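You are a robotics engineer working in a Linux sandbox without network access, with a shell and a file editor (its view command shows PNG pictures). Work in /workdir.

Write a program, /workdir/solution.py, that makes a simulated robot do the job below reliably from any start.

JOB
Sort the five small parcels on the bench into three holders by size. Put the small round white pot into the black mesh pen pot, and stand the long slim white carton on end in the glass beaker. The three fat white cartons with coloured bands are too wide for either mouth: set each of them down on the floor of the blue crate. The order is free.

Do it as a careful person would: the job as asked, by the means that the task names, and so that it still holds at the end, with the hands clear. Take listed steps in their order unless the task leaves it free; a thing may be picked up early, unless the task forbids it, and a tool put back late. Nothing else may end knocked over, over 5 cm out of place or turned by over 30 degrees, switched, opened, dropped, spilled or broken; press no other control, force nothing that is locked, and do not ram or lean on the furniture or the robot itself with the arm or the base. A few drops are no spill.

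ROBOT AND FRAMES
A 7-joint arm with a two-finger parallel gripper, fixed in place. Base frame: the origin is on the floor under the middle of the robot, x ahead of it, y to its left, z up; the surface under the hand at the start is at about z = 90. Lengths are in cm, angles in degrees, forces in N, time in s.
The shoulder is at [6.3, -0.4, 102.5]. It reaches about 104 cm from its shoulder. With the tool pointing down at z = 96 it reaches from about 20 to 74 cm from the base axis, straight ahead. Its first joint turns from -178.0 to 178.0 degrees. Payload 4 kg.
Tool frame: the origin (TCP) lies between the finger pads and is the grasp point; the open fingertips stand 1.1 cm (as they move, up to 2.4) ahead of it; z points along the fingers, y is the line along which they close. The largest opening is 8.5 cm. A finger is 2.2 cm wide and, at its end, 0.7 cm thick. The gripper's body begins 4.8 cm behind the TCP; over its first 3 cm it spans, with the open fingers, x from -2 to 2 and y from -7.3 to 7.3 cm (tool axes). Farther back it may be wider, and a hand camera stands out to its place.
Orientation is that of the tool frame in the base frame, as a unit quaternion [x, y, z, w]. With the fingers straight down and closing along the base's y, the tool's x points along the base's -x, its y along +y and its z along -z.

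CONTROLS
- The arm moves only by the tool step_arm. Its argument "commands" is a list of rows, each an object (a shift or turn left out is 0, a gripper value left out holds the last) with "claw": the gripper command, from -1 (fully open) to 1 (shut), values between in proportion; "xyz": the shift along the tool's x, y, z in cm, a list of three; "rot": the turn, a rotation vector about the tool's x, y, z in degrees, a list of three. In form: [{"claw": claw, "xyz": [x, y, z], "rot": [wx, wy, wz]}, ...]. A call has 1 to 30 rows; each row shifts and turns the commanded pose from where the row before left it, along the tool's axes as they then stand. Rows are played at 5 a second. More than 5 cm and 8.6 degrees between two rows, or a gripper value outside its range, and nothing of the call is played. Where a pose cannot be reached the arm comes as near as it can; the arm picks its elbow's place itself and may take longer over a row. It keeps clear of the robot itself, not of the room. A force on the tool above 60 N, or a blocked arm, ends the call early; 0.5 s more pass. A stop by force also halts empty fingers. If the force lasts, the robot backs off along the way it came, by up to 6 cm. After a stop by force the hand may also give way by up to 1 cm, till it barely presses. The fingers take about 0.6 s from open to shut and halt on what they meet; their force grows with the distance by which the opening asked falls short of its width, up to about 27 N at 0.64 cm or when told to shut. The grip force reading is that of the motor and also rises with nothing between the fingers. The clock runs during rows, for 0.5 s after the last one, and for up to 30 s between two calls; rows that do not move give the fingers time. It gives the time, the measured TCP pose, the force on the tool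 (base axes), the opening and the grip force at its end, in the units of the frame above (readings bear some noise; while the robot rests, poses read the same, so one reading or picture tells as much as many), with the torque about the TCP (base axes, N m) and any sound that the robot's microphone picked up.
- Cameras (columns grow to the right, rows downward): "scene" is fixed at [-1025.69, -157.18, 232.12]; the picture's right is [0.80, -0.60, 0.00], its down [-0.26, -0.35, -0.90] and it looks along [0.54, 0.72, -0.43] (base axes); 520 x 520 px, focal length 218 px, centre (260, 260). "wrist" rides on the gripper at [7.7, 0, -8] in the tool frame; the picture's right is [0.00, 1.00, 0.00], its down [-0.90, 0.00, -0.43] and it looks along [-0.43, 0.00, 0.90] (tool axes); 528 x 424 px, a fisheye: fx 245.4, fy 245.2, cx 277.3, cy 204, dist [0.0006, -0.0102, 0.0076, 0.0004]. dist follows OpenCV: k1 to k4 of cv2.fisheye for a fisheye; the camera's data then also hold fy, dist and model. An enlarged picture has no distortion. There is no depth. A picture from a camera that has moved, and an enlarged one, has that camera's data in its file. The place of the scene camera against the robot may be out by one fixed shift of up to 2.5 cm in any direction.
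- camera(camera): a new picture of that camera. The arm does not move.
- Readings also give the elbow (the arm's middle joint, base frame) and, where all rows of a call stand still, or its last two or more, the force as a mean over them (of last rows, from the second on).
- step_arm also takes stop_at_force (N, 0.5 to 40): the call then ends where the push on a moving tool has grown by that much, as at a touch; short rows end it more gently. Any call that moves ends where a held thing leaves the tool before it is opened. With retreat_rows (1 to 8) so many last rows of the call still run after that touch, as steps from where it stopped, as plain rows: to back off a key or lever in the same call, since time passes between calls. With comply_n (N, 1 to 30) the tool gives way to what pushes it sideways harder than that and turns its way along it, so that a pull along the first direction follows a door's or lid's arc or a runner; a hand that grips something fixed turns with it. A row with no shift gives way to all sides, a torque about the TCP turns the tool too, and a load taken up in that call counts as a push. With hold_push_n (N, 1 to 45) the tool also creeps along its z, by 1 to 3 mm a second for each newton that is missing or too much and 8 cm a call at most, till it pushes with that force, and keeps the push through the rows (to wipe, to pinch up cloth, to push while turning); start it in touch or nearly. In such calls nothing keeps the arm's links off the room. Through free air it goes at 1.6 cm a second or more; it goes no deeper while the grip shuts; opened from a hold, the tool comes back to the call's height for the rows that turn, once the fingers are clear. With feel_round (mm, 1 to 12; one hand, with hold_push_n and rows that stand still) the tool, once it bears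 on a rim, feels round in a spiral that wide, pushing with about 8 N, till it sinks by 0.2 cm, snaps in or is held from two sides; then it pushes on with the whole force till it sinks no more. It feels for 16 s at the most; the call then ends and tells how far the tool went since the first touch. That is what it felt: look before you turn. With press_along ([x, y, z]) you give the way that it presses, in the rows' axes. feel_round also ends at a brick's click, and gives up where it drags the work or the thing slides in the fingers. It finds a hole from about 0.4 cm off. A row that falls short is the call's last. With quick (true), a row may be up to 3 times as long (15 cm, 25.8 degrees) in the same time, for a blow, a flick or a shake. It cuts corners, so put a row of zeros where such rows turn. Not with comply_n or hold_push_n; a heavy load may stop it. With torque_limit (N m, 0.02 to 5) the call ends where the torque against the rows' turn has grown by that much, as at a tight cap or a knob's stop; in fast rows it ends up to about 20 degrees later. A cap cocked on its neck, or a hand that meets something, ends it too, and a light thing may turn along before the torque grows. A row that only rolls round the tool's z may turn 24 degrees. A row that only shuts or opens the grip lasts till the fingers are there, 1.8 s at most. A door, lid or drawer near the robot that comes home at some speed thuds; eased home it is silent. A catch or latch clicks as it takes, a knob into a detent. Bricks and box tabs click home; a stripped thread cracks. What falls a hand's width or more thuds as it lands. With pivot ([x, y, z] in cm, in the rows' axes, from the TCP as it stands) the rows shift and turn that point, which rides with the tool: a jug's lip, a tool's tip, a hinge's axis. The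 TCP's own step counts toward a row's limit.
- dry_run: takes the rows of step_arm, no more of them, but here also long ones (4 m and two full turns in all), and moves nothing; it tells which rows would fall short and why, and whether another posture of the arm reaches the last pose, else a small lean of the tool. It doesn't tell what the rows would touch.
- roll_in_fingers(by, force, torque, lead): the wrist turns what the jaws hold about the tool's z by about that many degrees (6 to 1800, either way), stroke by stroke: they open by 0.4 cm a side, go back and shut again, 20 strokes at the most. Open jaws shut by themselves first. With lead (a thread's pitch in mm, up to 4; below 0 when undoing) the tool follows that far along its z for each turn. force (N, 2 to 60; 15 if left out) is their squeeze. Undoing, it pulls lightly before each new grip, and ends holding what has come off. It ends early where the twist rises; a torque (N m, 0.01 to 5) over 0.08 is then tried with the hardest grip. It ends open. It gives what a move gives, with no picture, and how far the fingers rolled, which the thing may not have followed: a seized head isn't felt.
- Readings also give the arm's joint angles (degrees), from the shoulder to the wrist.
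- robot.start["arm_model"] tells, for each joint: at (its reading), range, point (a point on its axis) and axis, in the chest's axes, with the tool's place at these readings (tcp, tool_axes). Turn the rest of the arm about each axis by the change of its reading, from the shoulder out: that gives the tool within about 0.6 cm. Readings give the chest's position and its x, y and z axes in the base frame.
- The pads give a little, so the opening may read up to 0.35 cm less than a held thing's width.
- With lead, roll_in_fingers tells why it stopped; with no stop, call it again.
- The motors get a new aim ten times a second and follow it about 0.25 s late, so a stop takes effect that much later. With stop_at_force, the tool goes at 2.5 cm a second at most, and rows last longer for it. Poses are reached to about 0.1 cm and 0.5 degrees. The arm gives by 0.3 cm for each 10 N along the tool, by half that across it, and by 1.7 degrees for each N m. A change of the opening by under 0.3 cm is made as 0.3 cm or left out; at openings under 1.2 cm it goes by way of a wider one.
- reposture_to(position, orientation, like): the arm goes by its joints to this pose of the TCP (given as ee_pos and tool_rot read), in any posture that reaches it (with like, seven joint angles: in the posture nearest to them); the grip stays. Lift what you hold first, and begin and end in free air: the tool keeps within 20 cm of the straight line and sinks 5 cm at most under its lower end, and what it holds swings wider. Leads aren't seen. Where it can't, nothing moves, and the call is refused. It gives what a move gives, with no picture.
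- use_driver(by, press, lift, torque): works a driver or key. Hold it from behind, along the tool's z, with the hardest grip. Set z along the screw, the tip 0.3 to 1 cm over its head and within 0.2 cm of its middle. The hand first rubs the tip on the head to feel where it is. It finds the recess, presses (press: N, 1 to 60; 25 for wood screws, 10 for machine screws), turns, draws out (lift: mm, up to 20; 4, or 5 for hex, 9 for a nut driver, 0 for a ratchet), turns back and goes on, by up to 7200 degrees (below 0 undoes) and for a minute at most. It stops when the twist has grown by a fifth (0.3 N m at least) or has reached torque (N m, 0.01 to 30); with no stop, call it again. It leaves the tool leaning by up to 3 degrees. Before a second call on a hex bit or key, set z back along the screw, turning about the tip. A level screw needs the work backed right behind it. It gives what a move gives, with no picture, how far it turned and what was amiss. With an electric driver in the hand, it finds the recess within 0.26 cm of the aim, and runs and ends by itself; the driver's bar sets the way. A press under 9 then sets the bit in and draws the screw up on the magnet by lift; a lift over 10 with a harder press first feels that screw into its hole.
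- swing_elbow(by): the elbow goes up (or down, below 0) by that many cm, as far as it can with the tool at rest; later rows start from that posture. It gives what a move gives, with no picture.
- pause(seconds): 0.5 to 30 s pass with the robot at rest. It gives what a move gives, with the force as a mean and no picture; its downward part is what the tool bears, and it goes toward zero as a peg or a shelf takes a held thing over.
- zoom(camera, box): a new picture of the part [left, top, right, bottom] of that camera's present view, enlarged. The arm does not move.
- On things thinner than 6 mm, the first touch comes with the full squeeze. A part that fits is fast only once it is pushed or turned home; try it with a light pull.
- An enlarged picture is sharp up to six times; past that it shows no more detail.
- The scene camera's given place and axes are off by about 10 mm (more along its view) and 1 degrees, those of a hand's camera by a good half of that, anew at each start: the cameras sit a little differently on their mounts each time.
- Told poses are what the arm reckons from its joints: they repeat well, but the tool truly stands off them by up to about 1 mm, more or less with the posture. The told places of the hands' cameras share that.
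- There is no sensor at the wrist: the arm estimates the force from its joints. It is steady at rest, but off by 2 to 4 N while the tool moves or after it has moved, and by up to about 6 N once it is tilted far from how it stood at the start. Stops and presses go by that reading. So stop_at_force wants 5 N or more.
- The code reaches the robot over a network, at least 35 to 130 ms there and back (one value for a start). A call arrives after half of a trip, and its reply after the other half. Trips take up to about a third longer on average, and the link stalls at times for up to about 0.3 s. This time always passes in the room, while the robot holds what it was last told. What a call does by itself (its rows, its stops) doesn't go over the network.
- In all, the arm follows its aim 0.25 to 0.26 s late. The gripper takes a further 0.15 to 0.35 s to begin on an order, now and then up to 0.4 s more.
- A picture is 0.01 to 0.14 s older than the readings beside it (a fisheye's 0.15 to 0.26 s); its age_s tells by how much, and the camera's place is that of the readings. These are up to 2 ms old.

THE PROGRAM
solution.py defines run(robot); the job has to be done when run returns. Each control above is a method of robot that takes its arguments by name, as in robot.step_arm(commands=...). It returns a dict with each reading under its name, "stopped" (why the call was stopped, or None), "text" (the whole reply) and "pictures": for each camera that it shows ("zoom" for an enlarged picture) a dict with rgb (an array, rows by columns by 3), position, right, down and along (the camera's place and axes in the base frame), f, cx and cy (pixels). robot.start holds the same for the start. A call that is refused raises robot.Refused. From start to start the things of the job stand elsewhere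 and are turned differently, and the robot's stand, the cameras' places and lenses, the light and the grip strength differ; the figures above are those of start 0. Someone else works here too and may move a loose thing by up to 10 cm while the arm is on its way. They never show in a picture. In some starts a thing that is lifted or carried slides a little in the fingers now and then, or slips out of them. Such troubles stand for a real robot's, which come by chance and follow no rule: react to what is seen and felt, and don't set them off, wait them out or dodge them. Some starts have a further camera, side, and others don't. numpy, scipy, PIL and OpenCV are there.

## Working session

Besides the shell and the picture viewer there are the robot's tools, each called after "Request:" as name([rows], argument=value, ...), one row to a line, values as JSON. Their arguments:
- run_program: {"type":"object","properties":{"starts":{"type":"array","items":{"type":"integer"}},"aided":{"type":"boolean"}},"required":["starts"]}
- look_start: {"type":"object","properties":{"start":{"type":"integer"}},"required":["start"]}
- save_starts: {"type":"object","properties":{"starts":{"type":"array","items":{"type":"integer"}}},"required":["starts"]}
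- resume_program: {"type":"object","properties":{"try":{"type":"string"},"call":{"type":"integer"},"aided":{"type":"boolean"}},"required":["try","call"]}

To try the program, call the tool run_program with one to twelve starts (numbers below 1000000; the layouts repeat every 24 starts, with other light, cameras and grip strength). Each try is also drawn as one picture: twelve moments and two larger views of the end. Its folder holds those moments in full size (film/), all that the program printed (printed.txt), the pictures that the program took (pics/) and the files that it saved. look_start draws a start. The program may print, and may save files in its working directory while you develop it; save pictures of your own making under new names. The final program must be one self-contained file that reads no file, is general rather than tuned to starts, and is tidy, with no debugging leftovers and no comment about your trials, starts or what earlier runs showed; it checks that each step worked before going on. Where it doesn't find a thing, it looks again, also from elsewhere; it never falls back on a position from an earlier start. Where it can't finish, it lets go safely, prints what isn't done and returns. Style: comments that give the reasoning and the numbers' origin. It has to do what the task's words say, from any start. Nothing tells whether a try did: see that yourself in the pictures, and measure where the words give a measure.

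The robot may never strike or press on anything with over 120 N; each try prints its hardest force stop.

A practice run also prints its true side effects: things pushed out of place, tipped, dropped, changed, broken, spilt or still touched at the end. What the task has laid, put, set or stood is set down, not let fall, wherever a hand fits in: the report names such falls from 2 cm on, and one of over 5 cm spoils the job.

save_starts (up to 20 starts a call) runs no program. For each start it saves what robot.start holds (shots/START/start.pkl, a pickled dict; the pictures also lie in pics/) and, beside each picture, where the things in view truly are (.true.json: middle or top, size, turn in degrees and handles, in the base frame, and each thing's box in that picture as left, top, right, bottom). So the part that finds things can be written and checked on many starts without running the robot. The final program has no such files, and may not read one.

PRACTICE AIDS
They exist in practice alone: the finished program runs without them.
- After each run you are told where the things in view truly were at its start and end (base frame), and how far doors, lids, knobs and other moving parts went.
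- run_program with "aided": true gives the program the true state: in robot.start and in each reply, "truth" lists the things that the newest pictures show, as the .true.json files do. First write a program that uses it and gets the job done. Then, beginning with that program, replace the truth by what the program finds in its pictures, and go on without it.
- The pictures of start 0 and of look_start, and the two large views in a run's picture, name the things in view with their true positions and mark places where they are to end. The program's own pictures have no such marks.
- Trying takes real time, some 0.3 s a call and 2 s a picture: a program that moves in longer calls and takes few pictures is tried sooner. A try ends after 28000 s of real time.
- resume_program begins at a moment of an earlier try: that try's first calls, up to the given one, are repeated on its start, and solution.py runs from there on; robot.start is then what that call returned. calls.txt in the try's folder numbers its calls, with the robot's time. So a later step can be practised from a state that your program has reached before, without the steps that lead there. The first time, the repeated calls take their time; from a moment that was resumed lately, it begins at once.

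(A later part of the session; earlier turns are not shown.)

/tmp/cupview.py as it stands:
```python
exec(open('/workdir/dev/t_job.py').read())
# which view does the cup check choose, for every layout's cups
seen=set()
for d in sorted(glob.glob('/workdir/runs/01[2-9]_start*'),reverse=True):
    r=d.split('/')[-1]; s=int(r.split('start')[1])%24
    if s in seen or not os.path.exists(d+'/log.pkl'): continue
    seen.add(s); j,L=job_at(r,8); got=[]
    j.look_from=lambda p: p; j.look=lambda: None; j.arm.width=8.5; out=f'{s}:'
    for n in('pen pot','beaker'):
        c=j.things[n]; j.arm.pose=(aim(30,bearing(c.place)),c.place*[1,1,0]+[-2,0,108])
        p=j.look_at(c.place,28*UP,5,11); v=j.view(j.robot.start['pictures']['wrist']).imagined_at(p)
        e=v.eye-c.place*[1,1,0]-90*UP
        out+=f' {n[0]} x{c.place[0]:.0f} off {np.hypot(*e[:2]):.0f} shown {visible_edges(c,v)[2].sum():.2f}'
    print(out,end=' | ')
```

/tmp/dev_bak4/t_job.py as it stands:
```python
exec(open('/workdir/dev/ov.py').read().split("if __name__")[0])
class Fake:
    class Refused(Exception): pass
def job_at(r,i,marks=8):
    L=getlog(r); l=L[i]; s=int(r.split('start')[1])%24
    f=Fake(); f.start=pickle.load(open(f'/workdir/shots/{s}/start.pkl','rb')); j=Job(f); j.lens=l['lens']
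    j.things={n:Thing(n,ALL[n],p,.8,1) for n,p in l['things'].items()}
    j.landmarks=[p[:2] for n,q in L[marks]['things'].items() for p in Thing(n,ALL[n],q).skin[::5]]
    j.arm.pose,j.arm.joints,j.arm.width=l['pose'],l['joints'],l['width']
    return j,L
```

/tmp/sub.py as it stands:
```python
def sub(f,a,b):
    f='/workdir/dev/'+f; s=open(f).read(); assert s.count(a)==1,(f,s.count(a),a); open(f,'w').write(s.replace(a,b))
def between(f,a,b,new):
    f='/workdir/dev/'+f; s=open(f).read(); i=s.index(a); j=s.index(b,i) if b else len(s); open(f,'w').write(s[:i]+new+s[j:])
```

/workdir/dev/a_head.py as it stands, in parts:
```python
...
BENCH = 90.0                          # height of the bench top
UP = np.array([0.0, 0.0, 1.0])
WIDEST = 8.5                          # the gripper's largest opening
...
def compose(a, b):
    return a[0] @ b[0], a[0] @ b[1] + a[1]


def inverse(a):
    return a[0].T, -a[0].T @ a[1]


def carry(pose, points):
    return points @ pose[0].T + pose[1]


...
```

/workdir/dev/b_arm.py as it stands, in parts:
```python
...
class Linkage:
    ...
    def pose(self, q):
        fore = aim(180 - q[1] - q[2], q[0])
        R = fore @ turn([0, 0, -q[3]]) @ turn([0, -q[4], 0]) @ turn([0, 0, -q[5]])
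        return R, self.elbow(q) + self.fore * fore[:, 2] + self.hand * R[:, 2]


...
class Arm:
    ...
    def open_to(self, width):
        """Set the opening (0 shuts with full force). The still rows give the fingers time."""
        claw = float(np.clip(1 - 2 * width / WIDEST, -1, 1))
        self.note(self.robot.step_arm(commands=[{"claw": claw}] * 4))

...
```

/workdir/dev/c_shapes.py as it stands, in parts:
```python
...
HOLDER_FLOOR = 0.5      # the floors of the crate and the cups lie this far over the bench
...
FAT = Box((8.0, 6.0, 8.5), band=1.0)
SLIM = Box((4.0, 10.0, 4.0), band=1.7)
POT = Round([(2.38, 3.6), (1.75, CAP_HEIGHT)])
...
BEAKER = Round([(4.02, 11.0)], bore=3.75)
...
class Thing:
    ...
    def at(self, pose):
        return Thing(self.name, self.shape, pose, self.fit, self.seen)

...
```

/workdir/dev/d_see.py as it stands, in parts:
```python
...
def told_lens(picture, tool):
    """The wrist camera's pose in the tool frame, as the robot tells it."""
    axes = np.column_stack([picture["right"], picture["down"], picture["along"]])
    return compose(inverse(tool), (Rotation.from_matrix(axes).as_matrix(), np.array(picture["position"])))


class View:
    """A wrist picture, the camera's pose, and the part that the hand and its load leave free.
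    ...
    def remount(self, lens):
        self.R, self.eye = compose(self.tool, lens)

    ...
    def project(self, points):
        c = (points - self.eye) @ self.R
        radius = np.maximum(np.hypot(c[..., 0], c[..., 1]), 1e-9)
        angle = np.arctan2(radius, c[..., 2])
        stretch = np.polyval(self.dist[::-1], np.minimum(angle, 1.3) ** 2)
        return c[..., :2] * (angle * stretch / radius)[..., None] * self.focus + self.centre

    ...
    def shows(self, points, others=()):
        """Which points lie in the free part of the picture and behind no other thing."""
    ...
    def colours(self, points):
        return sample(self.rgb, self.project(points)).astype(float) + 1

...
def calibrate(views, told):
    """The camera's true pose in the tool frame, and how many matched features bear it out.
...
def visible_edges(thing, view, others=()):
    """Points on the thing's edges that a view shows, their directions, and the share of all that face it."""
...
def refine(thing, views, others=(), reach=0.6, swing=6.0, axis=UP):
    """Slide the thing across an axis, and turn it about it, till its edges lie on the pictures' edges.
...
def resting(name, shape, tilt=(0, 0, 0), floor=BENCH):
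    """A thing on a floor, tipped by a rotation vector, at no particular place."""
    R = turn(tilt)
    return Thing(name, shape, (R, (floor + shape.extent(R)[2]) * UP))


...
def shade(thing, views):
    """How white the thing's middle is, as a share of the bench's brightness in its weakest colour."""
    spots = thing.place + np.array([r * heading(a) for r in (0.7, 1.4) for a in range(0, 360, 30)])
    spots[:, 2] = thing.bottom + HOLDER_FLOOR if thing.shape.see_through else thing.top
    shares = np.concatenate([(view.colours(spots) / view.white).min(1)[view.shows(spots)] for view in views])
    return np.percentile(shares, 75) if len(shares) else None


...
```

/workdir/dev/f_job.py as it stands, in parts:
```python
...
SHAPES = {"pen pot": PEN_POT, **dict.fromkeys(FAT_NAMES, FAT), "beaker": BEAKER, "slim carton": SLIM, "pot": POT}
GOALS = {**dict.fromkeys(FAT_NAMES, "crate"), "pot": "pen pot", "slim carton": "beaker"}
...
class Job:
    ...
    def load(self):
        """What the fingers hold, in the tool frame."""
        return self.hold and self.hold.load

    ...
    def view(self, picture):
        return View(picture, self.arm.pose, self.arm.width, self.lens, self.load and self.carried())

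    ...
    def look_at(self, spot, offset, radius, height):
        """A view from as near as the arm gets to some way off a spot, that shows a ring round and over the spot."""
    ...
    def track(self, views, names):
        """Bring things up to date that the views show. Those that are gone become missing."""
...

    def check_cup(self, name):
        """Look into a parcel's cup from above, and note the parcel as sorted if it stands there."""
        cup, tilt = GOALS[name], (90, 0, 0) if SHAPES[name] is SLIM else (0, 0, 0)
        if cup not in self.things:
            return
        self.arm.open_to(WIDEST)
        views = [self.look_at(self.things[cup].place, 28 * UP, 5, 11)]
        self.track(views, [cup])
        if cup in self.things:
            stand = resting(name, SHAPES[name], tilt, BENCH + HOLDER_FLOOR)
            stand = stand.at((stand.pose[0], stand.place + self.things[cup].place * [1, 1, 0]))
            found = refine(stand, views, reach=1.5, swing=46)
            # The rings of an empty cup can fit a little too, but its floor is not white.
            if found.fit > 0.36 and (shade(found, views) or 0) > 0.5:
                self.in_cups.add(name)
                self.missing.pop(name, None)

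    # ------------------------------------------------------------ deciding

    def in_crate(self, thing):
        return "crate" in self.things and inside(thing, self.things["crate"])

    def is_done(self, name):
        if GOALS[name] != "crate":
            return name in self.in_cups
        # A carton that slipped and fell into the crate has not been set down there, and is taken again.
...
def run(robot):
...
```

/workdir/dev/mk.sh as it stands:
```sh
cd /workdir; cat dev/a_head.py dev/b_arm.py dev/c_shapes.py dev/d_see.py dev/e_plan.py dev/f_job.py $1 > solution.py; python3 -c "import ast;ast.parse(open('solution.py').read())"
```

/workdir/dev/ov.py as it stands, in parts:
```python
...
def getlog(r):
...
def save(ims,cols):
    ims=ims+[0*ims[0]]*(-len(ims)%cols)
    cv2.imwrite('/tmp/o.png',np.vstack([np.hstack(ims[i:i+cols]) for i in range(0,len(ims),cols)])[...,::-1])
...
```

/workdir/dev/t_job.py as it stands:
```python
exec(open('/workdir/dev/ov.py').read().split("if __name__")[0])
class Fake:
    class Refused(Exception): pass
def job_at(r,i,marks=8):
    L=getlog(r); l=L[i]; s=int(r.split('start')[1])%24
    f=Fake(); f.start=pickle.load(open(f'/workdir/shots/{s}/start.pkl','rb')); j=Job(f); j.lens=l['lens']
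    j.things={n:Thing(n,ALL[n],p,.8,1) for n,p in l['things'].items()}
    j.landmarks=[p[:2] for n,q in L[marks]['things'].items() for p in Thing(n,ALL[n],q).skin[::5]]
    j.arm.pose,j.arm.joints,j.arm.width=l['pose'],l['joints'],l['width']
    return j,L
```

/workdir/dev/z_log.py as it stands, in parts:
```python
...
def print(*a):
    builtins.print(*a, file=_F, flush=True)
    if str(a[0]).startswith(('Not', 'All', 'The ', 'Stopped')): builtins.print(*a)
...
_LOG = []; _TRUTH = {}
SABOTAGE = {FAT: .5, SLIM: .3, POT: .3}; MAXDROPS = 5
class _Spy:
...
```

View /tmp/o.png

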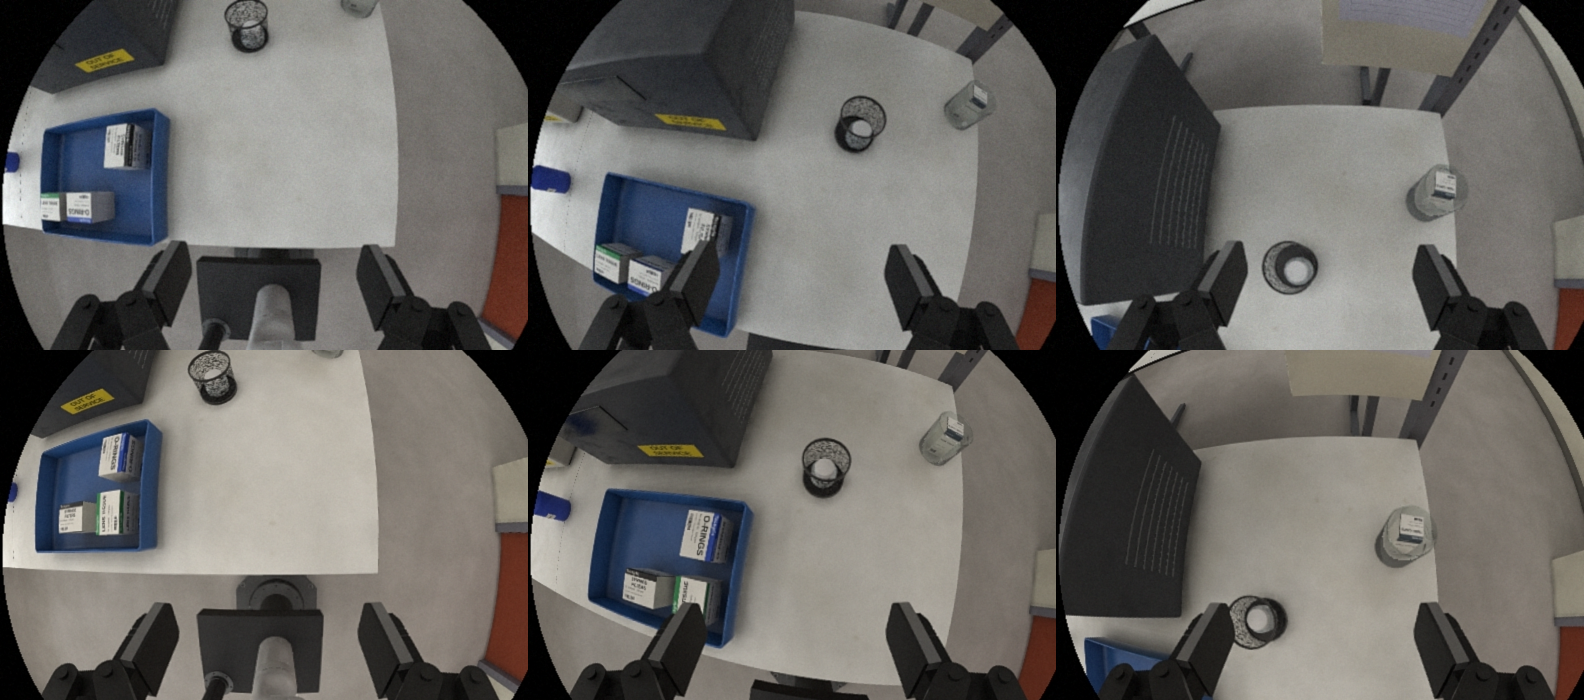

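Request:
run_program(starts=[124,125,126,127,128,129,130,131,132,133,134,135])

```text
start 124: the program ran to its end; ended at 410 s after 263 calls; force stops 0; side effects: none; picture: runs/023_start124/film.png
truly, at the start (base frame, cm): weighing pot middle [65.0, -8.2, 92.6], turned -178.0 degrees; pen pot middle [85.1, 5.2, 94.9], turned 53.0 degrees; tube cap box middle [25.0, -23.8, 92.0], turned -16.0 degrees; beaker middle [81.7, -7.6, 95.5], turned -106.0 degrees; sealing ring box middle [54.1, 9.4, 94.2], turned 122.0 degrees; incoming sample crate top [38.0, 38.7, 90.5], turned 0.0 degrees; lens tissue box middle [24.0, 8.7, 94.2], turned 118.0 degrees; syringe filter box middle [43.0, -6.8, 94.2], turned 51.0 degrees
truly, at the end (base frame, cm): weighing pot middle [85.9, 4.9, 93.0], turned -164.0 degrees; pen pot middle [85.1, 5.1, 94.9], turned 53.0 degrees; tube cap box middle [82.1, -7.7, 95.4], turned 84.0 degrees; beaker middle [81.7, -7.6, 95.5], turned -106.0 degrees; sealing ring box middle [31.9, 38.5, 94.7], turned -90.0 degrees; incoming sample crate top [38.0, 38.7, 90.5], turned 0.0 degrees; lens tissue box middle [32.2, 49.9, 94.7], turned -91.0 degrees; syringe filter box middle [44.0, 27.7, 94.7], turned 1.0 degrees
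Trying again: the third fat carton slipped out.
Trying again: the third fat carton slipped out.
Trying again: the second fat carton slipped out.
All five parcels are sorted.

start 125: the program ran to its end; ended at 302 s after 180 calls; force stops 0; side effects: none; picture: runs/023_start125/film.png
truly, at the start (base frame, cm): weighing pot middle [54.9, 5.8, 92.6], turned 46.0 degrees; pen pot middle [85.7, 2.4, 94.9], turned -157.0 degrees; tube cap box middle [55.4, -8.0, 92.0], turned -65.0 degrees; beaker middle [70.9, 3.3, 95.5], turned -37.0 degrees; sealing ring box middle [47.7, 26.3, 94.2], turned -124.0 degrees; incoming sample crate top [43.0, 51.7, 90.5], turned 0.0 degrees; lens tissue box middle [32.6, 19.2, 94.2], turned -152.0 degrees; syringe filter box middle [34.4, -1.7, 94.2], turned 47.0 degrees
truly, at the end (base frame, cm): weighing pot middle [86.6, 2.5, 93.0], turned 46.0 degrees; pen pot middle [85.7, 2.4, 94.9], turned -156.0 degrees; tube cap box middle [71.1, 3.9, 95.4], turned 170.0 degrees; beaker middle [70.9, 3.3, 95.5], turned -37.0 degrees; sealing ring box middle [36.7, 51.8, 94.7], turned -89.0 degrees; incoming sample crate top [43.0, 51.7, 90.5], turned 0.0 degrees; lens tissue box middle [36.8, 41.0, 94.7], turned -89.0 degrees; syringe filter box middle [48.8, 41.4, 94.7], turned 2.0 degrees
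All five parcels are sorted.

start 126: the program ran to its end; ended at 291 s after 176 calls; force stops 0; side effects: none; picture: runs/023_start126/film.png
truly, at the start (base frame, cm): weighing pot middle [49.1, 38.8, 92.6], turned 3.0 degrees; pen pot middle [59.1, 21.7, 94.9], turned -127.0 degrees; tube cap box middle [36.0, -3.8, 92.0], turned 62.0 degrees; beaker middle [69.2, -5.6, 95.5], turned 12.0 degrees; sealing ring box middle [61.1, 38.0, 94.2], turned -57.0 degrees; incoming sample crate top [48.0, 62.6, 90.5], turned 0.0 degrees; lens tissue box middle [32.2, 22.7, 94.2], turned -89.0 degrees; syringe filter box middle [43.8, 22.7, 94.2], turned -87.0 degrees
truly, at the end (base frame, cm): weighing pot middle [59.2, 21.9, 93.0], turned -25.0 degrees; pen pot middle [59.1, 21.7, 94.9], turned -127.0 degrees; tube cap box middle [68.9, -5.5, 95.4], turned 80.0 degrees; beaker middle [69.2, -5.6, 95.5], turned 12.0 degrees; sealing ring box middle [53.9, 52.5, 94.7], turned -45.0 degrees; incoming sample crate top [48.0, 62.6, 90.5], turned 0.0 degrees; lens tissue box middle [42.4, 63.3, 94.7], turned -89.0 degrees; syringe filter box middle [42.2, 52.2, 94.7], turned -90.0 degrees
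All five parcels are sorted.

start 127: the program ran to its end; ended at 304 s after 176 calls; force stops 0; side effects: none; picture: runs/023_start127/film.png
truly, at the start (base frame, cm): weighing pot middle [44.5, -3.3, 92.6], turned 43.0 degrees; pen pot middle [68.3, 9.5, 94.9], turned -49.0 degrees; tube cap box middle [63.8, -8.9, 92.0], turned -33.0 degrees; beaker middle [87.1, -17.6, 95.5], turned -23.0 degrees; sealing ring box middle [41.6, 7.4, 94.2], turned -97.0 degrees; incoming sample crate top [43.8, 35.0, 90.5], turned 0.0 degrees; lens tissue box middle [29.6, 9.8, 94.2], turned 124.0 degrees; syringe filter box middle [28.7, -10.6, 94.2], turned 124.0 degrees; incoming sample crate middle [43.8, 35.0, 93.5], turned -90.0 degrees
truly, at the end (base frame, cm): weighing pot middle [69.6, 9.7, 93.0], turned 56.0 degrees; pen pot middle [68.4, 9.5, 94.9], turned -49.0 degrees; tube cap box middle [87.5, -17.3, 95.4], turned 79.0 degrees; beaker middle [87.1, -17.6, 95.5], turned -23.0 degrees; sealing ring box middle [38.1, 24.1, 94.7], turned -180.0 degrees; incoming sample crate top [43.8, 35.0, 90.5], turned 0.0 degrees; lens tissue box middle [38.4, 46.2, 94.7], turned -90.0 degrees; syringe filter box middle [38.1, 35.0, 94.7], turned -89.0 degrees
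All five parcels are sorted.

start 128: the program ran to its end; ended at 365 s after 201 calls; force stops 0; side effects: none; picture: runs/023_start128/film.png
truly, at the start (base frame, cm): weighing pot middle [51.0, -7.6, 92.6], turned -165.0 degrees; pen pot middle [90.7, -16.5, 94.9], turned -145.0 degrees; tube cap box middle [45.8, -20.7, 92.0], turned -135.0 degrees; beaker middle [64.3, -10.3, 95.5], turned 105.0 degrees; sealing ring box middle [51.8, 9.4, 94.2], turned -52.0 degrees; incoming sample crate top [43.0, 34.2, 90.5], turned 0.0 degrees; lens tissue box middle [28.4, 9.0, 94.2], turned -22.0 degrees; syringe filter box middle [35.1, -17.2, 94.2], turned 106.0 degrees; incoming sample crate middle [43.0, 34.2, 93.5], turned -90.0 degrees
truly, at the end (base frame, cm): weighing pot middle [91.4, -16.6, 93.0], turned -73.0 degrees; pen pot middle [90.7, -16.5, 94.9], turned -145.0 degrees; tube cap box middle [64.6, -10.3, 95.4], turned 0.0 degrees; beaker middle [64.3, -10.3, 95.5], turned 105.0 degrees; sealing ring box middle [48.8, 23.9, 94.7], turned 0.0 degrees; incoming sample crate top [43.0, 34.2, 90.5], turned 0.0 degrees; lens tissue box middle [36.7, 45.4, 94.7], turned 90.0 degrees; syringe filter box middle [36.9, 23.8, 94.7], turned -180.0 degrees
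Trying again: the third fat carton is not where it was.
All five parcels are sorted.

start 129: the program ran to its end; ended at 294 s after 177 calls; force stops 0; side effects: none; picture: runs/023_start129/film.png
truly, at the start (base frame, cm): weighing pot middle [58.4, 8.2, 92.6], turned -117.0 degrees; pen pot middle [60.4, -5.6, 94.9], turned 124.0 degrees; tube cap box middle [48.2, -12.6, 92.0], turned 178.0 degrees; beaker middle [89.0, 7.0, 95.5], turned 82.0 degrees; sealing ring box middle [59.1, 20.2, 94.2], turned 105.0 degrees; incoming sample crate top [46.0, 45.0, 90.5], turned 0.0 degrees; lens tissue box middle [29.2, 17.7, 94.2], turned 137.0 degrees; syringe filter box middle [46.6, 12.6, 94.2], turned -98.0 degrees
truly, at the end (base frame, cm): weighing pot middle [60.5, -5.7, 93.0], turned -145.0 degrees; pen pot middle [60.4, -5.6, 94.9], turned 124.0 degrees; tube cap box middle [89.0, 6.9, 95.4], turned -90.0 degrees; beaker middle [89.0, 7.0, 95.5], turned 82.0 degrees; sealing ring box middle [52.1, 34.4, 94.7], turned 90.0 degrees; incoming sample crate top [46.0, 45.0, 90.5], turned 0.0 degrees; lens tissue box middle [40.6, 45.3, 94.7], turned -90.0 degrees; syringe filter box middle [40.5, 34.6, 94.7], turned -90.0 degrees
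All five parcels are sorted.

start 130: the program ran to its end; ended at 285 s after 177 calls; force stops 0; side effects: none; picture: runs/023_start130/film.png
truly, at the start (base frame, cm): weighing pot middle [61.0, -8.9, 92.6], turned -63.0 degrees; pen pot middle [82.7, 16.3, 94.9], turned 88.0 degrees; tube cap box middle [61.2, -18.8, 92.0], turned 22.0 degrees; beaker middle [76.9, -17.8, 95.5], turned -53.0 degrees; sealing ring box middle [49.5, 11.0, 94.2], turned 103.0 degrees; incoming sample crate top [43.0, 36.4, 90.5], turned 0.0 degrees; lens tissue box middle [39.1, 11.7, 94.2], turned -13.0 degrees; syringe filter box middle [42.3, -2.4, 94.2], turned 2.0 degrees
truly, at the end (base frame, cm): weighing pot middle [82.7, 16.3, 93.0], turned -36.0 degrees; pen pot middle [82.5, 16.4, 94.9], turned 88.0 degrees; tube cap box middle [77.0, -17.8, 95.4], turned -98.0 degrees; beaker middle [76.9, -17.8, 95.5], turned -53.0 degrees; sealing ring box middle [37.4, 46.8, 94.7], turned 90.0 degrees; incoming sample crate top [43.0, 36.4, 90.5], turned 0.0 degrees; lens tissue box middle [49.0, 25.3, 94.7], turned 0.0 degrees; syringe filter box middle [37.3, 25.5, 94.7], turned 0.0 degrees
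All five parcels are sorted.

start 131: the program ran to its end; ended at 291 s after 175 calls; force stops 0; side effects: none; picture: runs/023_start131/film.png
truly, at the start (base frame, cm): weighing pot middle [51.6, 9.5, 92.6], turned 1.0 degrees; pen pot middle [90.2, -3.2, 94.9], turned 56.0 degrees; tube cap box middle [57.3, -9.7, 92.0], turned 130.0 degrees; beaker middle [76.2, 3.1, 95.5], turned -166.0 degrees; sealing ring box middle [62.0, 10.7, 94.2], turned -90.0 degrees; incoming sample crate top [53.0, 38.7, 90.5], turned 0.0 degrees; lens tissue box middle [43.0, 14.3, 94.2], turned -86.0 degrees; syringe filter box middle [41.5, -8.6, 94.2], turned -35.0 degrees; incoming sample crate middle [53.0, 38.7, 93.5], turned -90.0 degrees
truly, at the end (base frame, cm): weighing pot middle [90.5, -3.3, 93.0], turned 5.0 degrees; pen pot middle [90.2, -3.2, 94.9], turned 56.0 degrees; tube cap box middle [77.0, 3.2, 95.4], turned -79.0 degrees; beaker middle [76.2, 3.1, 95.5], turned -166.0 degrees; sealing ring box middle [58.6, 27.9, 94.7], turned 179.0 degrees; lens tissue box middle [46.9, 27.8, 94.7], turned -180.0 degrees; syringe filter box middle [46.9, 38.6, 94.7], turned 0.0 degrees
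truly, parts that move: third bench unit top drawer slides from 0 (shut) to 380 (open) mm: 0 at the start, 0 to 0 on the way, 0 at the end
All five parcels are sorted.

start 132: the program ran to its end; ended at 355 s after 220 calls; force stops 0; side effects: none; picture: runs/023_start132/film.png
truly, at the start (base frame, cm): weighing pot middle [76.4, -0.3, 92.6], turned -17.0 degrees; pen pot middle [88.0, 1.6, 94.9], turned -154.0 degrees; tube cap box middle [68.9, 4.7, 92.0], turned -179.0 degrees; beaker middle [74.4, -11.7, 95.5], turned 42.0 degrees; sealing ring box middle [58.8, 20.6, 94.2], turned -28.0 degrees; incoming sample crate top [52.0, 45.0, 90.5], turned 0.0 degrees; lens tissue box middle [34.3, 18.3, 94.2], turned 9.0 degrees; syringe filter box middle [35.7, -3.8, 94.2], turned -28.0 degrees
truly, at the end (base frame, cm): weighing pot middle [88.5, 1.4, 93.0], turned -16.0 degrees; pen pot middle [88.0, 1.5, 94.9], turned -153.0 degrees; tube cap box middle [74.9, -12.1, 95.4], turned -89.0 degrees; beaker middle [74.4, -11.7, 95.5], turned 42.0 degrees; sealing ring box middle [46.2, 34.2, 94.7], turned 0.0 degrees; lens tissue box middle [46.2, 45.0, 94.7], turned 89.0 degrees; syringe filter box middle [57.7, 34.1, 94.7], turned 89.0 degrees
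truly, parts that move: third bench unit top drawer slides from 0 (shut) to 380 (open) mm: 0 at the start, 0 to 0 on the way, 0 at the end
All five parcels are sorted.

start 133: the program ran to its end; ended at 615 s after 354 calls; force stops 0; side effects: none; picture: runs/023_start133/film.png
truly, at the start (base frame, cm): weighing pot middle [70.4, 8.1, 92.6], turned 41.0 degrees; pen pot middle [85.9, -2.0, 94.9], turned 85.0 degrees; tube cap box middle [55.3, 5.5, 92.0], turned 180.0 degrees; beaker middle [60.6, -6.3, 95.5], turned -16.0 degrees; sealing ring box middle [53.6, 16.9, 94.2], turned 178.0 degrees; incoming sample crate top [48.0, 44.5, 90.5], turned 0.0 degrees; lens tissue box middle [39.0, 11.5, 94.2], turned -49.0 degrees; syringe filter box middle [45.1, -8.0, 94.2], turned -100.0 degrees; incoming sample crate middle [48.0, 44.5, 93.5], turned -90.0 degrees
truly, at the end (base frame, cm): weighing pot middle [86.8, -2.2, 93.0], turned 153.0 degrees; pen pot middle [85.9, -2.2, 94.9], turned 84.0 degrees; tube cap box middle [60.7, -5.9, 95.4], turned 170.0 degrees; beaker middle [60.6, -6.3, 95.5], turned -16.0 degrees; sealing ring box middle [53.8, 33.8, 94.7], turned -180.0 degrees; incoming sample crate top [48.0, 44.5, 90.5], turned 0.0 degrees; lens tissue box middle [42.2, 44.6, 94.7], turned 91.0 degrees; syringe filter box middle [53.9, 55.0, 94.7], turned -90.0 degrees
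Trying again: the second fat carton is not where it was.
Trying again: the third fat carton slipped out.
Trying again: the pot slipped out.
Trying again: the pot slipped out.
All five parcels are sorted.

start 134: the program ran to its end; ended at 451 s after 270 calls; force stops 0; side effects: none; picture: runs/023_start134/film.png
truly, at the start (base frame, cm): weighing pot middle [65.9, 4.8, 92.6], turned -86.0 degrees; pen pot middle [84.1, 7.3, 94.9], turned -2.0 degrees; tube cap box middle [58.3, -0.2, 92.0], turned 17.0 degrees; beaker middle [85.7, -13.6, 95.5], turned -103.0 degrees; sealing ring box middle [49.4, 24.3, 94.2], turned 159.0 degrees; incoming sample crate top [48.0, 48.7, 90.5], turned 0.0 degrees; lens tissue box middle [37.9, 21.2, 94.2], turned 161.0 degrees; syringe filter box middle [34.3, -14.3, 94.2], turned -63.0 degrees
truly, at the end (base frame, cm): weighing pot middle [84.8, 7.4, 93.0], turned -73.0 degrees; pen pot middle [84.1, 7.3, 94.9], turned -2.0 degrees; tube cap box middle [86.3, -13.8, 95.4], turned 82.0 degrees; beaker middle [85.7, -13.6, 95.5], turned -103.0 degrees; sealing ring box middle [53.9, 38.6, 94.7], turned 180.0 degrees; lens tissue box middle [42.2, 49.2, 94.7], turned -90.0 degrees; syringe filter box middle [42.3, 38.5, 94.7], turned 90.0 degrees
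truly, parts that move: third bench unit top drawer slides from 0 (shut) to 380 (open) mm: 0 at the start, 0 to 0 on the way, 0 at the end
Trying again: the third fat carton is not where it was.
The slim carton cannot be found.
Not done: slim carton

start 135: the program ran to its end; ended at 331 s after 201 calls; force stops 0; side effects: none; picture: runs/023_start135/film.png
truly, at the start (base frame, cm): weighing pot middle [57.3, -7.3, 92.6], turned 88.0 degrees; pen pot middle [65.6, 23.6, 94.9], turned -166.0 degrees; tube cap box middle [43.4, -0.6, 92.0], turned -92.0 degrees; beaker middle [46.7, -9.8, 95.5], turned 168.0 degrees; sealing ring box middle [53.9, 20.1, 94.2], turned -39.0 degrees; incoming sample crate top [42.7, 50.0, 90.5], turned 0.0 degrees; lens tissue box middle [39.6, 23.2, 94.2], turned -141.0 degrees; syringe filter box middle [47.1, 7.8, 94.2], turned -10.0 degrees; incoming sample crate middle [42.7, 50.0, 93.5], turned -90.0 degrees
truly, at the end (base frame, cm): weighing pot middle [65.9, 23.4, 93.0], turned 119.0 degrees; pen pot middle [65.6, 23.5, 94.9], turned -166.0 degrees; tube cap box middle [46.7, -9.7, 95.4], turned 149.0 degrees; beaker middle [46.7, -9.8, 95.5], turned 168.0 degrees; sealing ring box middle [36.1, 39.3, 94.7], turned 90.0 degrees; incoming sample crate top [42.7, 50.0, 90.5], turned 0.0 degrees; lens tissue box middle [36.2, 50.1, 94.7], turned -90.0 degrees; syringe filter box middle [47.8, 39.0, 94.7], turned 0.0 degrees
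truly, parts that move: third bench unit top drawer slides from 0 (shut) to 380 (open) mm: 0 at the start, 0 to 0 on the way, 0 at the end
All five parcels are sorted.
```

```bash
cd /workdir && export OMP_NUM_THREADS=1 OPENBLAS_NUM_THREADS=1 && cat > dev/t_cup.py <<'E'
# the in-cup check on all logged views from over a cup (aided logs: with truth)
exec(open('/workdir/dev/t_job.py').read())
import json
def pics(r):
    s=pickle.load(open(f"/workdir/shots/{int(r.split('start')[1])%24}/start.pkl",'rb'))
    told=told_lens(s['pictures']['wrist'],(Rotation.from_quat(s['tool_rot']).as_matrix(),np.array(s['ee_pos'])))
    out=[]
    for f in sorted(glob.glob(f'/workdir/runs/{r}/pics/*wrist.json'))[1:]:
        d=json.load(open(f)); d['rgb']=cv2.imread(f[:-4]+'png')[...,::-1].copy()
        out.append(View(d,compose(told_lens(d,(np.eye(3),np.zeros(3))),inverse(told)),8.5,told)); out[-1].n=f[-14:-11]
    lens=calibrate(out[:8],told)[0]
    for v in out: v.remount(lens)
    return out
if __name__=='__main__':
    ims=[]
    for r,b in (('023_start134',(85.7,-13.6)),('023_start132',(74.4,-11.7))):
        V=pics(r)
        for v in V[35:]:
            if np.linalg.norm(v.eye[:2]-b)<7 and 116<v.eye[2]<119.5:
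                st=resting('s',SLIM,(90,0,0),90.5); st=st.at((st.pose[0],st.place+[*b,0])); f=refine(st,[v],reach=1.5,swing=46)
                print(r,v.n,v.eye,'fit %.2f'%f.fit,'shade %.2f'%shade(f,[v]),f.place,len(visible_edges(f,v)[0]))
                z=4; im=cv2.resize(v.rgb,None,fx=z,fy=z,interpolation=cv2.INTER_CUBIC)
                for u in v.project(visible_edges(f,v)[0]): cv2.circle(im,tuple(int(round((x+.5)*z-.5)) for x in u),1,(255,0,0),-1)
                c=(v.project(f.place+5*UP)*z).astype(int).clip(200,None); ims.append(im[c[1]-200:c[1]+200,c[0]-200:c[0]+200])
    save(ims[:4],4)
E
python3 dev/t_cup.py
```

```text
023_start132 230 [ 74.25 -11.65 118.06] fit 0.93 shade 1.07 [ 74.82 -12.04  95.5 ] 36
```

View /tmp/o.png

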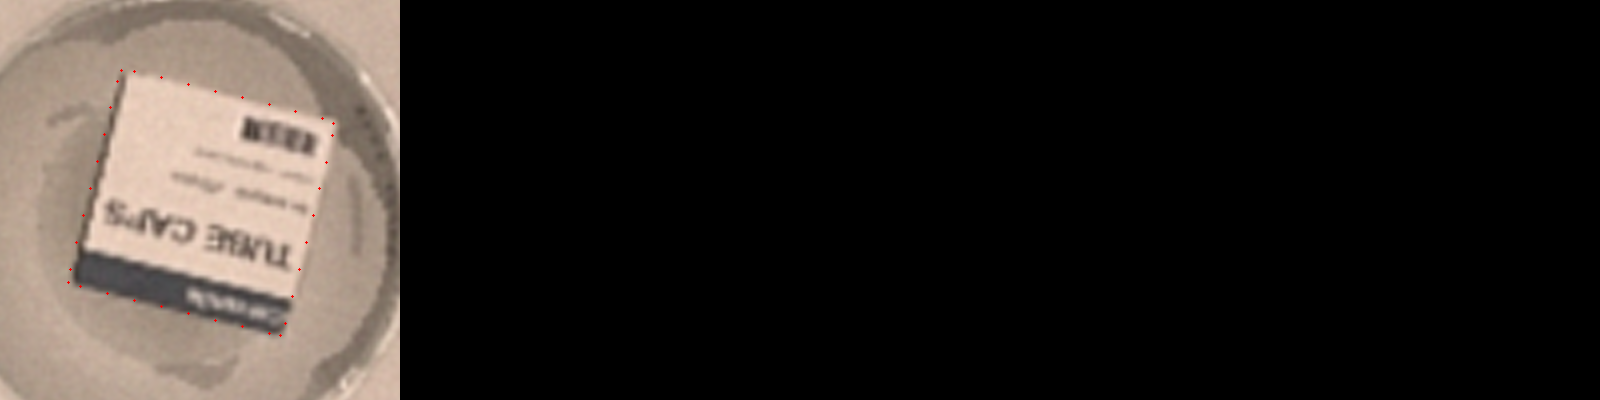

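```bash
cd /workdir && export OMP_NUM_THREADS=1 OPENBLAS_NUM_THREADS=1 && cat > /tmp/c2.py <<'E'
__name__='x'
exec(open('/workdir/dev/t_cup.py').read())
V=pics('023_start134'); b=(85.7,-13.6); ims=[]
for v in V[35:]:
    if np.linalg.norm(v.eye[:2]-b)<16 and v.eye[2]<126:
        st=resting('s',SLIM,(90,0,0),90.5); st=st.at((st.pose[0],st.place+[*b,0])); f=refine(st,[v],reach=1.5,swing=46)
        cup=resting('b',BEAKER); cup=refine(cup.at((cup.pose[0],cup.place+[*b,0])),[v])
        print(v.n,v.eye,'fit %.2f'%f.fit,shade(f,[v]),f.place,'cup %.2f'%cup.fit)
        if v.eye[2]<119.5:
            z=4; im=cv2.resize(v.rgb,None,fx=z,fy=z,interpolation=cv2.INTER_CUBIC)
            for u in v.project(visible_edges(f,v)[0]): cv2.circle(im,tuple(int(round((x+.5)*z-.5)) for x in u),1,(255,0,0),-1)
            c=(v.project(f.place+3*UP)*z).astype(int).clip(200,None); ims.append(im[c[1]-200:c[1]+200,c[0]-200:c[0]+200])
save(ims[:3],3)
V=pics('023_start132'); print([(v.n,*v.eye.round().astype(int).tolist()) for v in V[26:48]])
E
python3 /tmp/c2.py
```

```text
191 [ 90.75 -12.88 125.02] fit 0.52 0.9973592089909722 [ 86.94 -13.59  95.5 ] cup 0.74
194 [ 83.1  -12.85 124.93] fit 0.50 0.8925235351033598 [ 85.85 -15.1   95.5 ] cup 0.27
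203 [ 73.56 -11.25 118.13] fit 0.70 None [ 86.22 -13.33  95.5 ] cup 0.67
207 [ 80.64  -2.78 122.94] fit 0.54 1.0758107828960959 [ 86.18 -13.48  95.5 ] cup 0.58
210 [ 74.55 -11.51 123.06] fit 0.73 1.0632368486891983 [ 86.22 -13.46  95.5 ] cup 0.58
213 [ 77.36 -21.6  123.03] fit 0.52 1.1253347913047689 [ 86.16 -13.49  95.5 ] cup 0.63
218 [ 73.81 -11.39 118.01] fit 0.68 None [ 86.2  -13.35  95.5 ] cup 0.67
221 [ 78.55 -21.73 123.02] fit 0.52 1.1003591299149276 [ 86.16 -13.51  95.5 ] cup 0.62
224 [ 84.39 -13.2  123.09] fit 0.75 1.1228596600797007 [ 86.84 -13.63  95.5 ] cup 0.56
227 [ 81.51  -2.94 123.  ] fit 0.53 1.0686873030032427 [ 86.13 -13.51  95.5 ] cup 0.55
[('111', 42, -7, 112), ('114', 42, -7, 110), ('120', 42, -7, 105), ('123', 42, -7, 118), ('127', 58, 42, 118), ('134', 58, 42, 112), ('140', 77, 0, 116), ('143', 77, 0, 110), ('149', 77, 0, 108), ('152', 77, 0, 120), ('155', 82, 2, 120), ('158', 89, 2, 120), ('167', 85, 2, 118), ('172', 69, 12, 113), ('175', 69, 13, 106), ('180', 69, 12, 102), ('184', 69, 12, 115), ('187', 62, 9, 115), ('194', 62, 9, 113), ('199', 44, -8, 105), ('203', 45, -8, 98), ('208', 44, -8, 94)]
```

View /tmp/o.png

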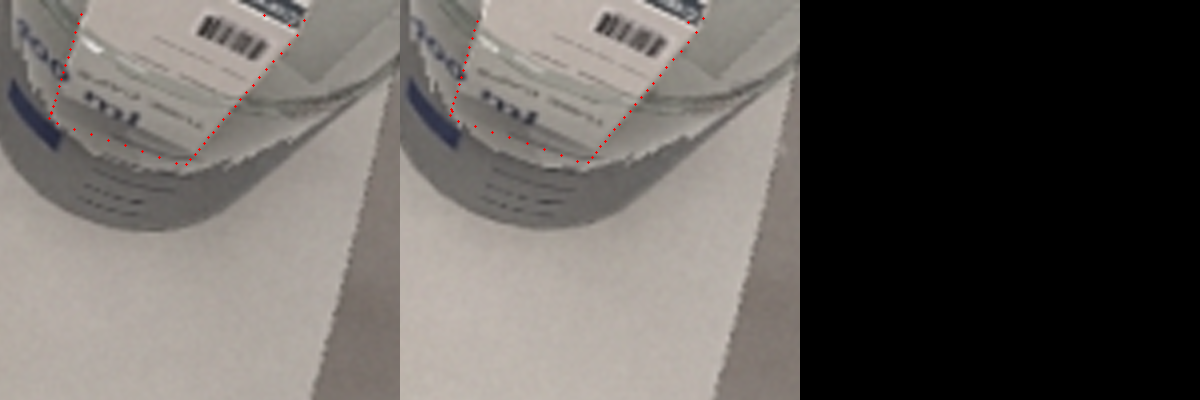

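```bash
cd /workdir && export OMP_NUM_THREADS=1 OPENBLAS_NUM_THREADS=1 && cat > /tmp/c3.py <<'E'
exec(open('/workdir/dev/t_job.py').read())
R=[]
for d in sorted(glob.glob('/workdir/runs/0*_start*')):
    r=d.split('/')[-1]
    if r<'013' or not os.path.exists(d+'/log.pkl'): continue
    L=getlog(r)
    for i,l in enumerate(L):
        if l['load'] or l['width']<8.3: continue
        for name,tn in(('pot','weighing pot'),('slim carton','tube cap box')):
            if GOALS[name] not in l['things'] or tn not in l['truth']: continue
            c=l['things'][GOALS[name]][1]; eye=compose(l['pose'],l['lens'])[1]; off=np.linalg.norm((eye-c)[:2])
            if off>14 or not 114<eye[2]<132: continue
            v=view(l); t=np.array(l['truth'][tn]['centre']); isin=np.linalg.norm((t-c)[:2])<3
            st=resting(name,SHAPES[name],(90,0,0) if name!='pot' else (0,0,0),90.5); st=st.at((st.pose[0],st.place+c*[1,1,0]))
            f=refine(st,[v],reach=1.5,swing=46); s=shade(f,[v])
            if s is not None: R.append((name,isin,eye[2]>120,off>7,f.fit,s,r,i))
for key in itertools.product(('pot','slim carton'),(True,False),(False,True),(False,True)):
    a=np.array([x[4:6] for x in R if x[:4]==key])
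    if len(a): print(key[0],'in' if key[1] else 'empty','high' if key[2] else 'low','off' if key[3] else 'over',len(a),'fit',np.percentile(a[:,0],[0,10,50,90,100]),'shade',np.percentile(a[:,1],[0,50,100]),'pass',((a[:,0]>.36)&(a[:,1]>.5)).sum())
print([(x[6],x[7],round(float(x[4]),2)) for x in R if not x[1] and x[4]>.36 and x[5]>.5][:20])
E
python3 /tmp/c3.py
```

```text
pot in low over 19 fit [0.72 0.76 0.82 0.9  0.91] shade [0.8  0.93 1.2 ] pass 19
pot in low off 3 fit [0.35 0.39 0.53 0.54 0.55] shade [0.87 0.94 0.99] pass 2
pot in high over 1 fit [0.67 0.67 0.67 0.67 0.67] shade [0.96 0.96 0.96] pass 1
pot in high off 8 fit [0.64 0.64 0.67 0.73 0.76] shade [0.86 0.92 1.11] pass 8
pot empty low over 18 fit [0.24 0.26 0.29 0.31 0.33] shade [0.22 0.3  0.36] pass 0
pot empty low off 2 fit [0.27 0.27 0.28 0.29 0.29] shade [0.21 0.26 0.3 ] pass 0
pot empty high over 10 fit [0.23 0.25 0.27 0.31 0.33] shade [0.25 0.27 0.34] pass 0
pot empty high off 24 fit [0.27 0.3  0.34 0.36 0.38] shade [0.19 0.26 0.37] pass 0
slim carton in low over 21 fit [0.68 0.7  0.82 0.94 1.05] shade [0.89 1.03 1.14] pass 21
slim carton in low off 4 fit [0.47 0.49 0.54 0.57 0.58] shade [0.91 1.02 1.1 ] pass 4
slim carton in high over 2 fit [0.69 0.71 0.77 0.83 0.84] shade [1.06 1.08 1.1 ] pass 2
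slim carton in high off 18 fit [0.44 0.46 0.57 0.67 0.73] shade [0.77 1.11 1.22] pass 18
slim carton empty low over 1 fit [0.23 0.23 0.23 0.23 0.23] shade [0.87 0.87 0.87] pass 0
slim carton empty high over 4 fit [0.23 0.28 0.41 0.43 0.44] shade [0.83 0.86 1.02] pass 3
slim carton empty high off 24 fit [0.22 0.26 0.34 0.44 0.54] shade [0.78 0.84 1.07] pass 11
[('015_start13', 101, 0.45), ('015_start8', 13, 0.42), ('015_start8', 53, 0.37), ('016_start20', 37, 0.38), ('017_start36', 129, 0.37), ('018_start49', 62, 0.37), ('018_start51', 39, 0.54), ('018_start53', 70, 0.42), ('018_start53', 71, 0.36), ('018_start54', 40, 0.4), ('018_start54', 52, 0.42), ('018_start54', 53, 0.47), ('018_start54', 65, 0.44), ('019_start76', 44, 0.43)]
```

```bash
cd /workdir && export OMP_NUM_THREADS=1 OPENBLAS_NUM_THREADS=1 && cat > /tmp/c4.py <<'E'
exec(open('/workdir/dev/t_job.py').read())
R=[];J=[]
def dark(f,views):
    g=np.linspace(-1.7,1.7,12); spots=carry(f.pose,np.array([(a,5,b) for a in g for b in g]))
    grey=[v.colours(spots).mean(1)[v.shows(spots)] for v in views]
    grey=[x/np.percentile(x,80) for x in grey if len(x)>50]
    return np.mean(np.concatenate(grey)<.6) if grey else -1
for d in sorted(glob.glob('/workdir/runs/0*_start*')):
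    r=d.split('/')[-1]
    if r<'013' or not os.path.exists(d+'/log.pkl'): continue
    L=getlog(r); run=[]
    for i,l in enumerate(L):
      for name,tn in(('slim carton','tube cap box'),):
        if l['load'] or l['width']<8.3 or GOALS[name] not in l['things'] or tn not in l['truth']: run=[]; continue
        c=l['things'][GOALS[name]][1]; eye=compose(l['pose'],l['lens'])[1]; off=np.linalg.norm((eye-c)[:2])
        if off>20 or not 114<eye[2]<132: run=[]; continue
        v=view(l); t=np.array(l['truth'][tn]['centre']); isin=np.linalg.norm((t-c)[:2])<3
        st=resting(name,SHAPES[name],(90,0,0),90.5); st=st.at((st.pose[0],st.place+c*[1,1,0]))
        f=refine(st,[v],reach=1.5,swing=46); run.append(v)
        if off<14 and dark(f,[v])>=0: R.append((isin,f.fit,dark(f,[v])))
        if len(run)>=2:
            f=refine(st,run[-3:],reach=1.5,swing=46); J.append((isin,f.fit,dark(f,run[-3:]),len(run[-3:])))
for nm,X in(('single',R),('two',[x for x in J if x[3]==2]),('three',[x for x in J if x[3]==3])):
    for k in(True,False):
        a=np.array([x[1:3] for x in X if x[0]==k]); print(nm,k,len(a),'fit',np.percentile(a[:,0],[0,10,50,90,100]),'dark',np.percentile(a[:,1],[0,10,50,90,100]))
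E
python3 /tmp/c4.py
```

```text
single True 44 fit [0.44 0.53 0.7  0.89 1.05] dark [0.03 0.07 0.16 0.2  0.32]
single False 29 fit [0.22 0.24 0.35 0.44 0.54] dark [0.   0.   0.   0.03 0.06]
two True 7 fit [0.43 0.48 0.51 0.59 0.64] dark [0.07 0.07 0.12 0.16 0.17]
two False 9 fit [0.18 0.2  0.25 0.36 0.42] dark [0.   0.   0.   0.02 0.03]
three True 5 fit [0.48 0.48 0.49 0.62 0.65] dark [0.09 0.09 0.15 0.18 0.19]
three False 6 fit [0.17 0.19 0.23 0.29 0.32] dark [0.   0.   0.01 0.02 0.03]
```

```bash
cd /workdir && export OMP_NUM_THREADS=1 OPENBLAS_NUM_THREADS=1 && cat > /tmp/e6.py <<'E'
exec(open('/tmp/sub.py').read())
between('f_job.py','    def check_cup(self','    # ------------------------------------------------------------ deciding','''    def check_cup(self, name):
        """Look into a parcel's cup, from above and then from both sides, till the parcel is seen standing there.

        The glints of empty glass can fit up to 0.55 in one view, but only about 0.3 in three.
        The empty pen pot is told by its dark floor.
        """
        cup, tilt = GOALS[name], (90, 0, 0) if SHAPES[name] is SLIM else (0, 0, 0)
        stand, views = resting(name, SHAPES[name], tilt, BENCH + HOLDER_FLOOR), []
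        self.arm.open_to(WIDEST)
        for sides, least in (((0,), 0.62), ((-8, 8), 0.4)):
            if cup in self.things:
                views += [self.look_at(self.things[cup].place, np.array([0, side, 33]), 5, 11) for side in sides]
                self.track(views, [cup])
            if cup in self.things:
                centred = stand.at((stand.pose[0], stand.place + self.things[cup].place * [1, 1, 0]))
                found = refine(centred, views, reach=1.5, swing=46)
                if found.fit > least and (shade(found, views) or 0) > 0.55:
                    self.in_cups.add(name)
                    self.missing.pop(name, None)
                    return

''')
sub('z_log.py',"SABOTAGE = {FAT: .5, SLIM: .3, POT: .3}; MAXDROPS = 5","SABOTAGE = {FAT: .0, SLIM: .6, POT: .3}; MAXDROPS = 3")
E
python3 /tmp/e6.py; sed -i 's/28\*UP,5,11/np.array([0,0,33]),5,11/; s/ shown {visible_edges(c,v)\[2\].sum():.2f}/ {visible_edges(c,v)[2].sum():.1f}/' /tmp/cupview.py; python3 /tmp/cupview.py; sh dev/mk.sh; python3 dev/lint.py; sh dev/mk.sh dev/z_log.py
```

```text
7: p x68 off 0 1.0 b x87 off 0 1.0 | 4: p x85 off 0 1.0 b x82 off 0 1.0 | 3: p x62 off 0 1.0 b x63 off 0 1.0 | 10: p x83 off 0 1.0 b x77 off 0 1.0 | 9: p x60 off 0 1.0 b x89 off 0 1.0 | 8: p x91 off 0 1.0 b x64 off 0 1.0 | 6: p x59 off 0 1.0 b x69 off 0 1.0 | 5: p x86 off 0 1.0 b x71 off 0 1.0 | 2: p x68 off 0 1.0 b x72 off 0 1.0 | 1: p x78 off 0 1.0 b x50 off 0 1.0 | 0: p x86 off 0 1.0 b x88 off 0 1.0 | 13: p x86 off 0 1.0 b x61 off 0 1.0 | 23: p x74 off 0 1.0 b x86 off 0 1.0 | 22: p x88 off 0 1.0 b x62 off 0 1.0 | 21: p x83 off 0 1.0 b x83 off 0 1.0 | 19: p x66 off 0 1.0 b x85 off 0 1.0 | 15: p x66 off 0 1.0 b x47 off 0 1.0 | 14: p x84 off 0 1.0 b x86 off 0 1.0 | 12: p x88 off 0 1.0 b x75 off 0 1.0 | 20: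 p x70 off 0 1.0 b x84 off 0 1.0 | 18: p x83 off 0 1.0 b x75 off 0 1.0 | 17: p x70 off 0 1.0 b x83 off 0 1.0 | 16: p x88 off 0 1.0 b x79 off 0 1.0 | 11: p x90 off 0 1.0 b x76 off 0 1.0 | unused local edges eye
unread attrs set()
1863 lines; >120: 0
```

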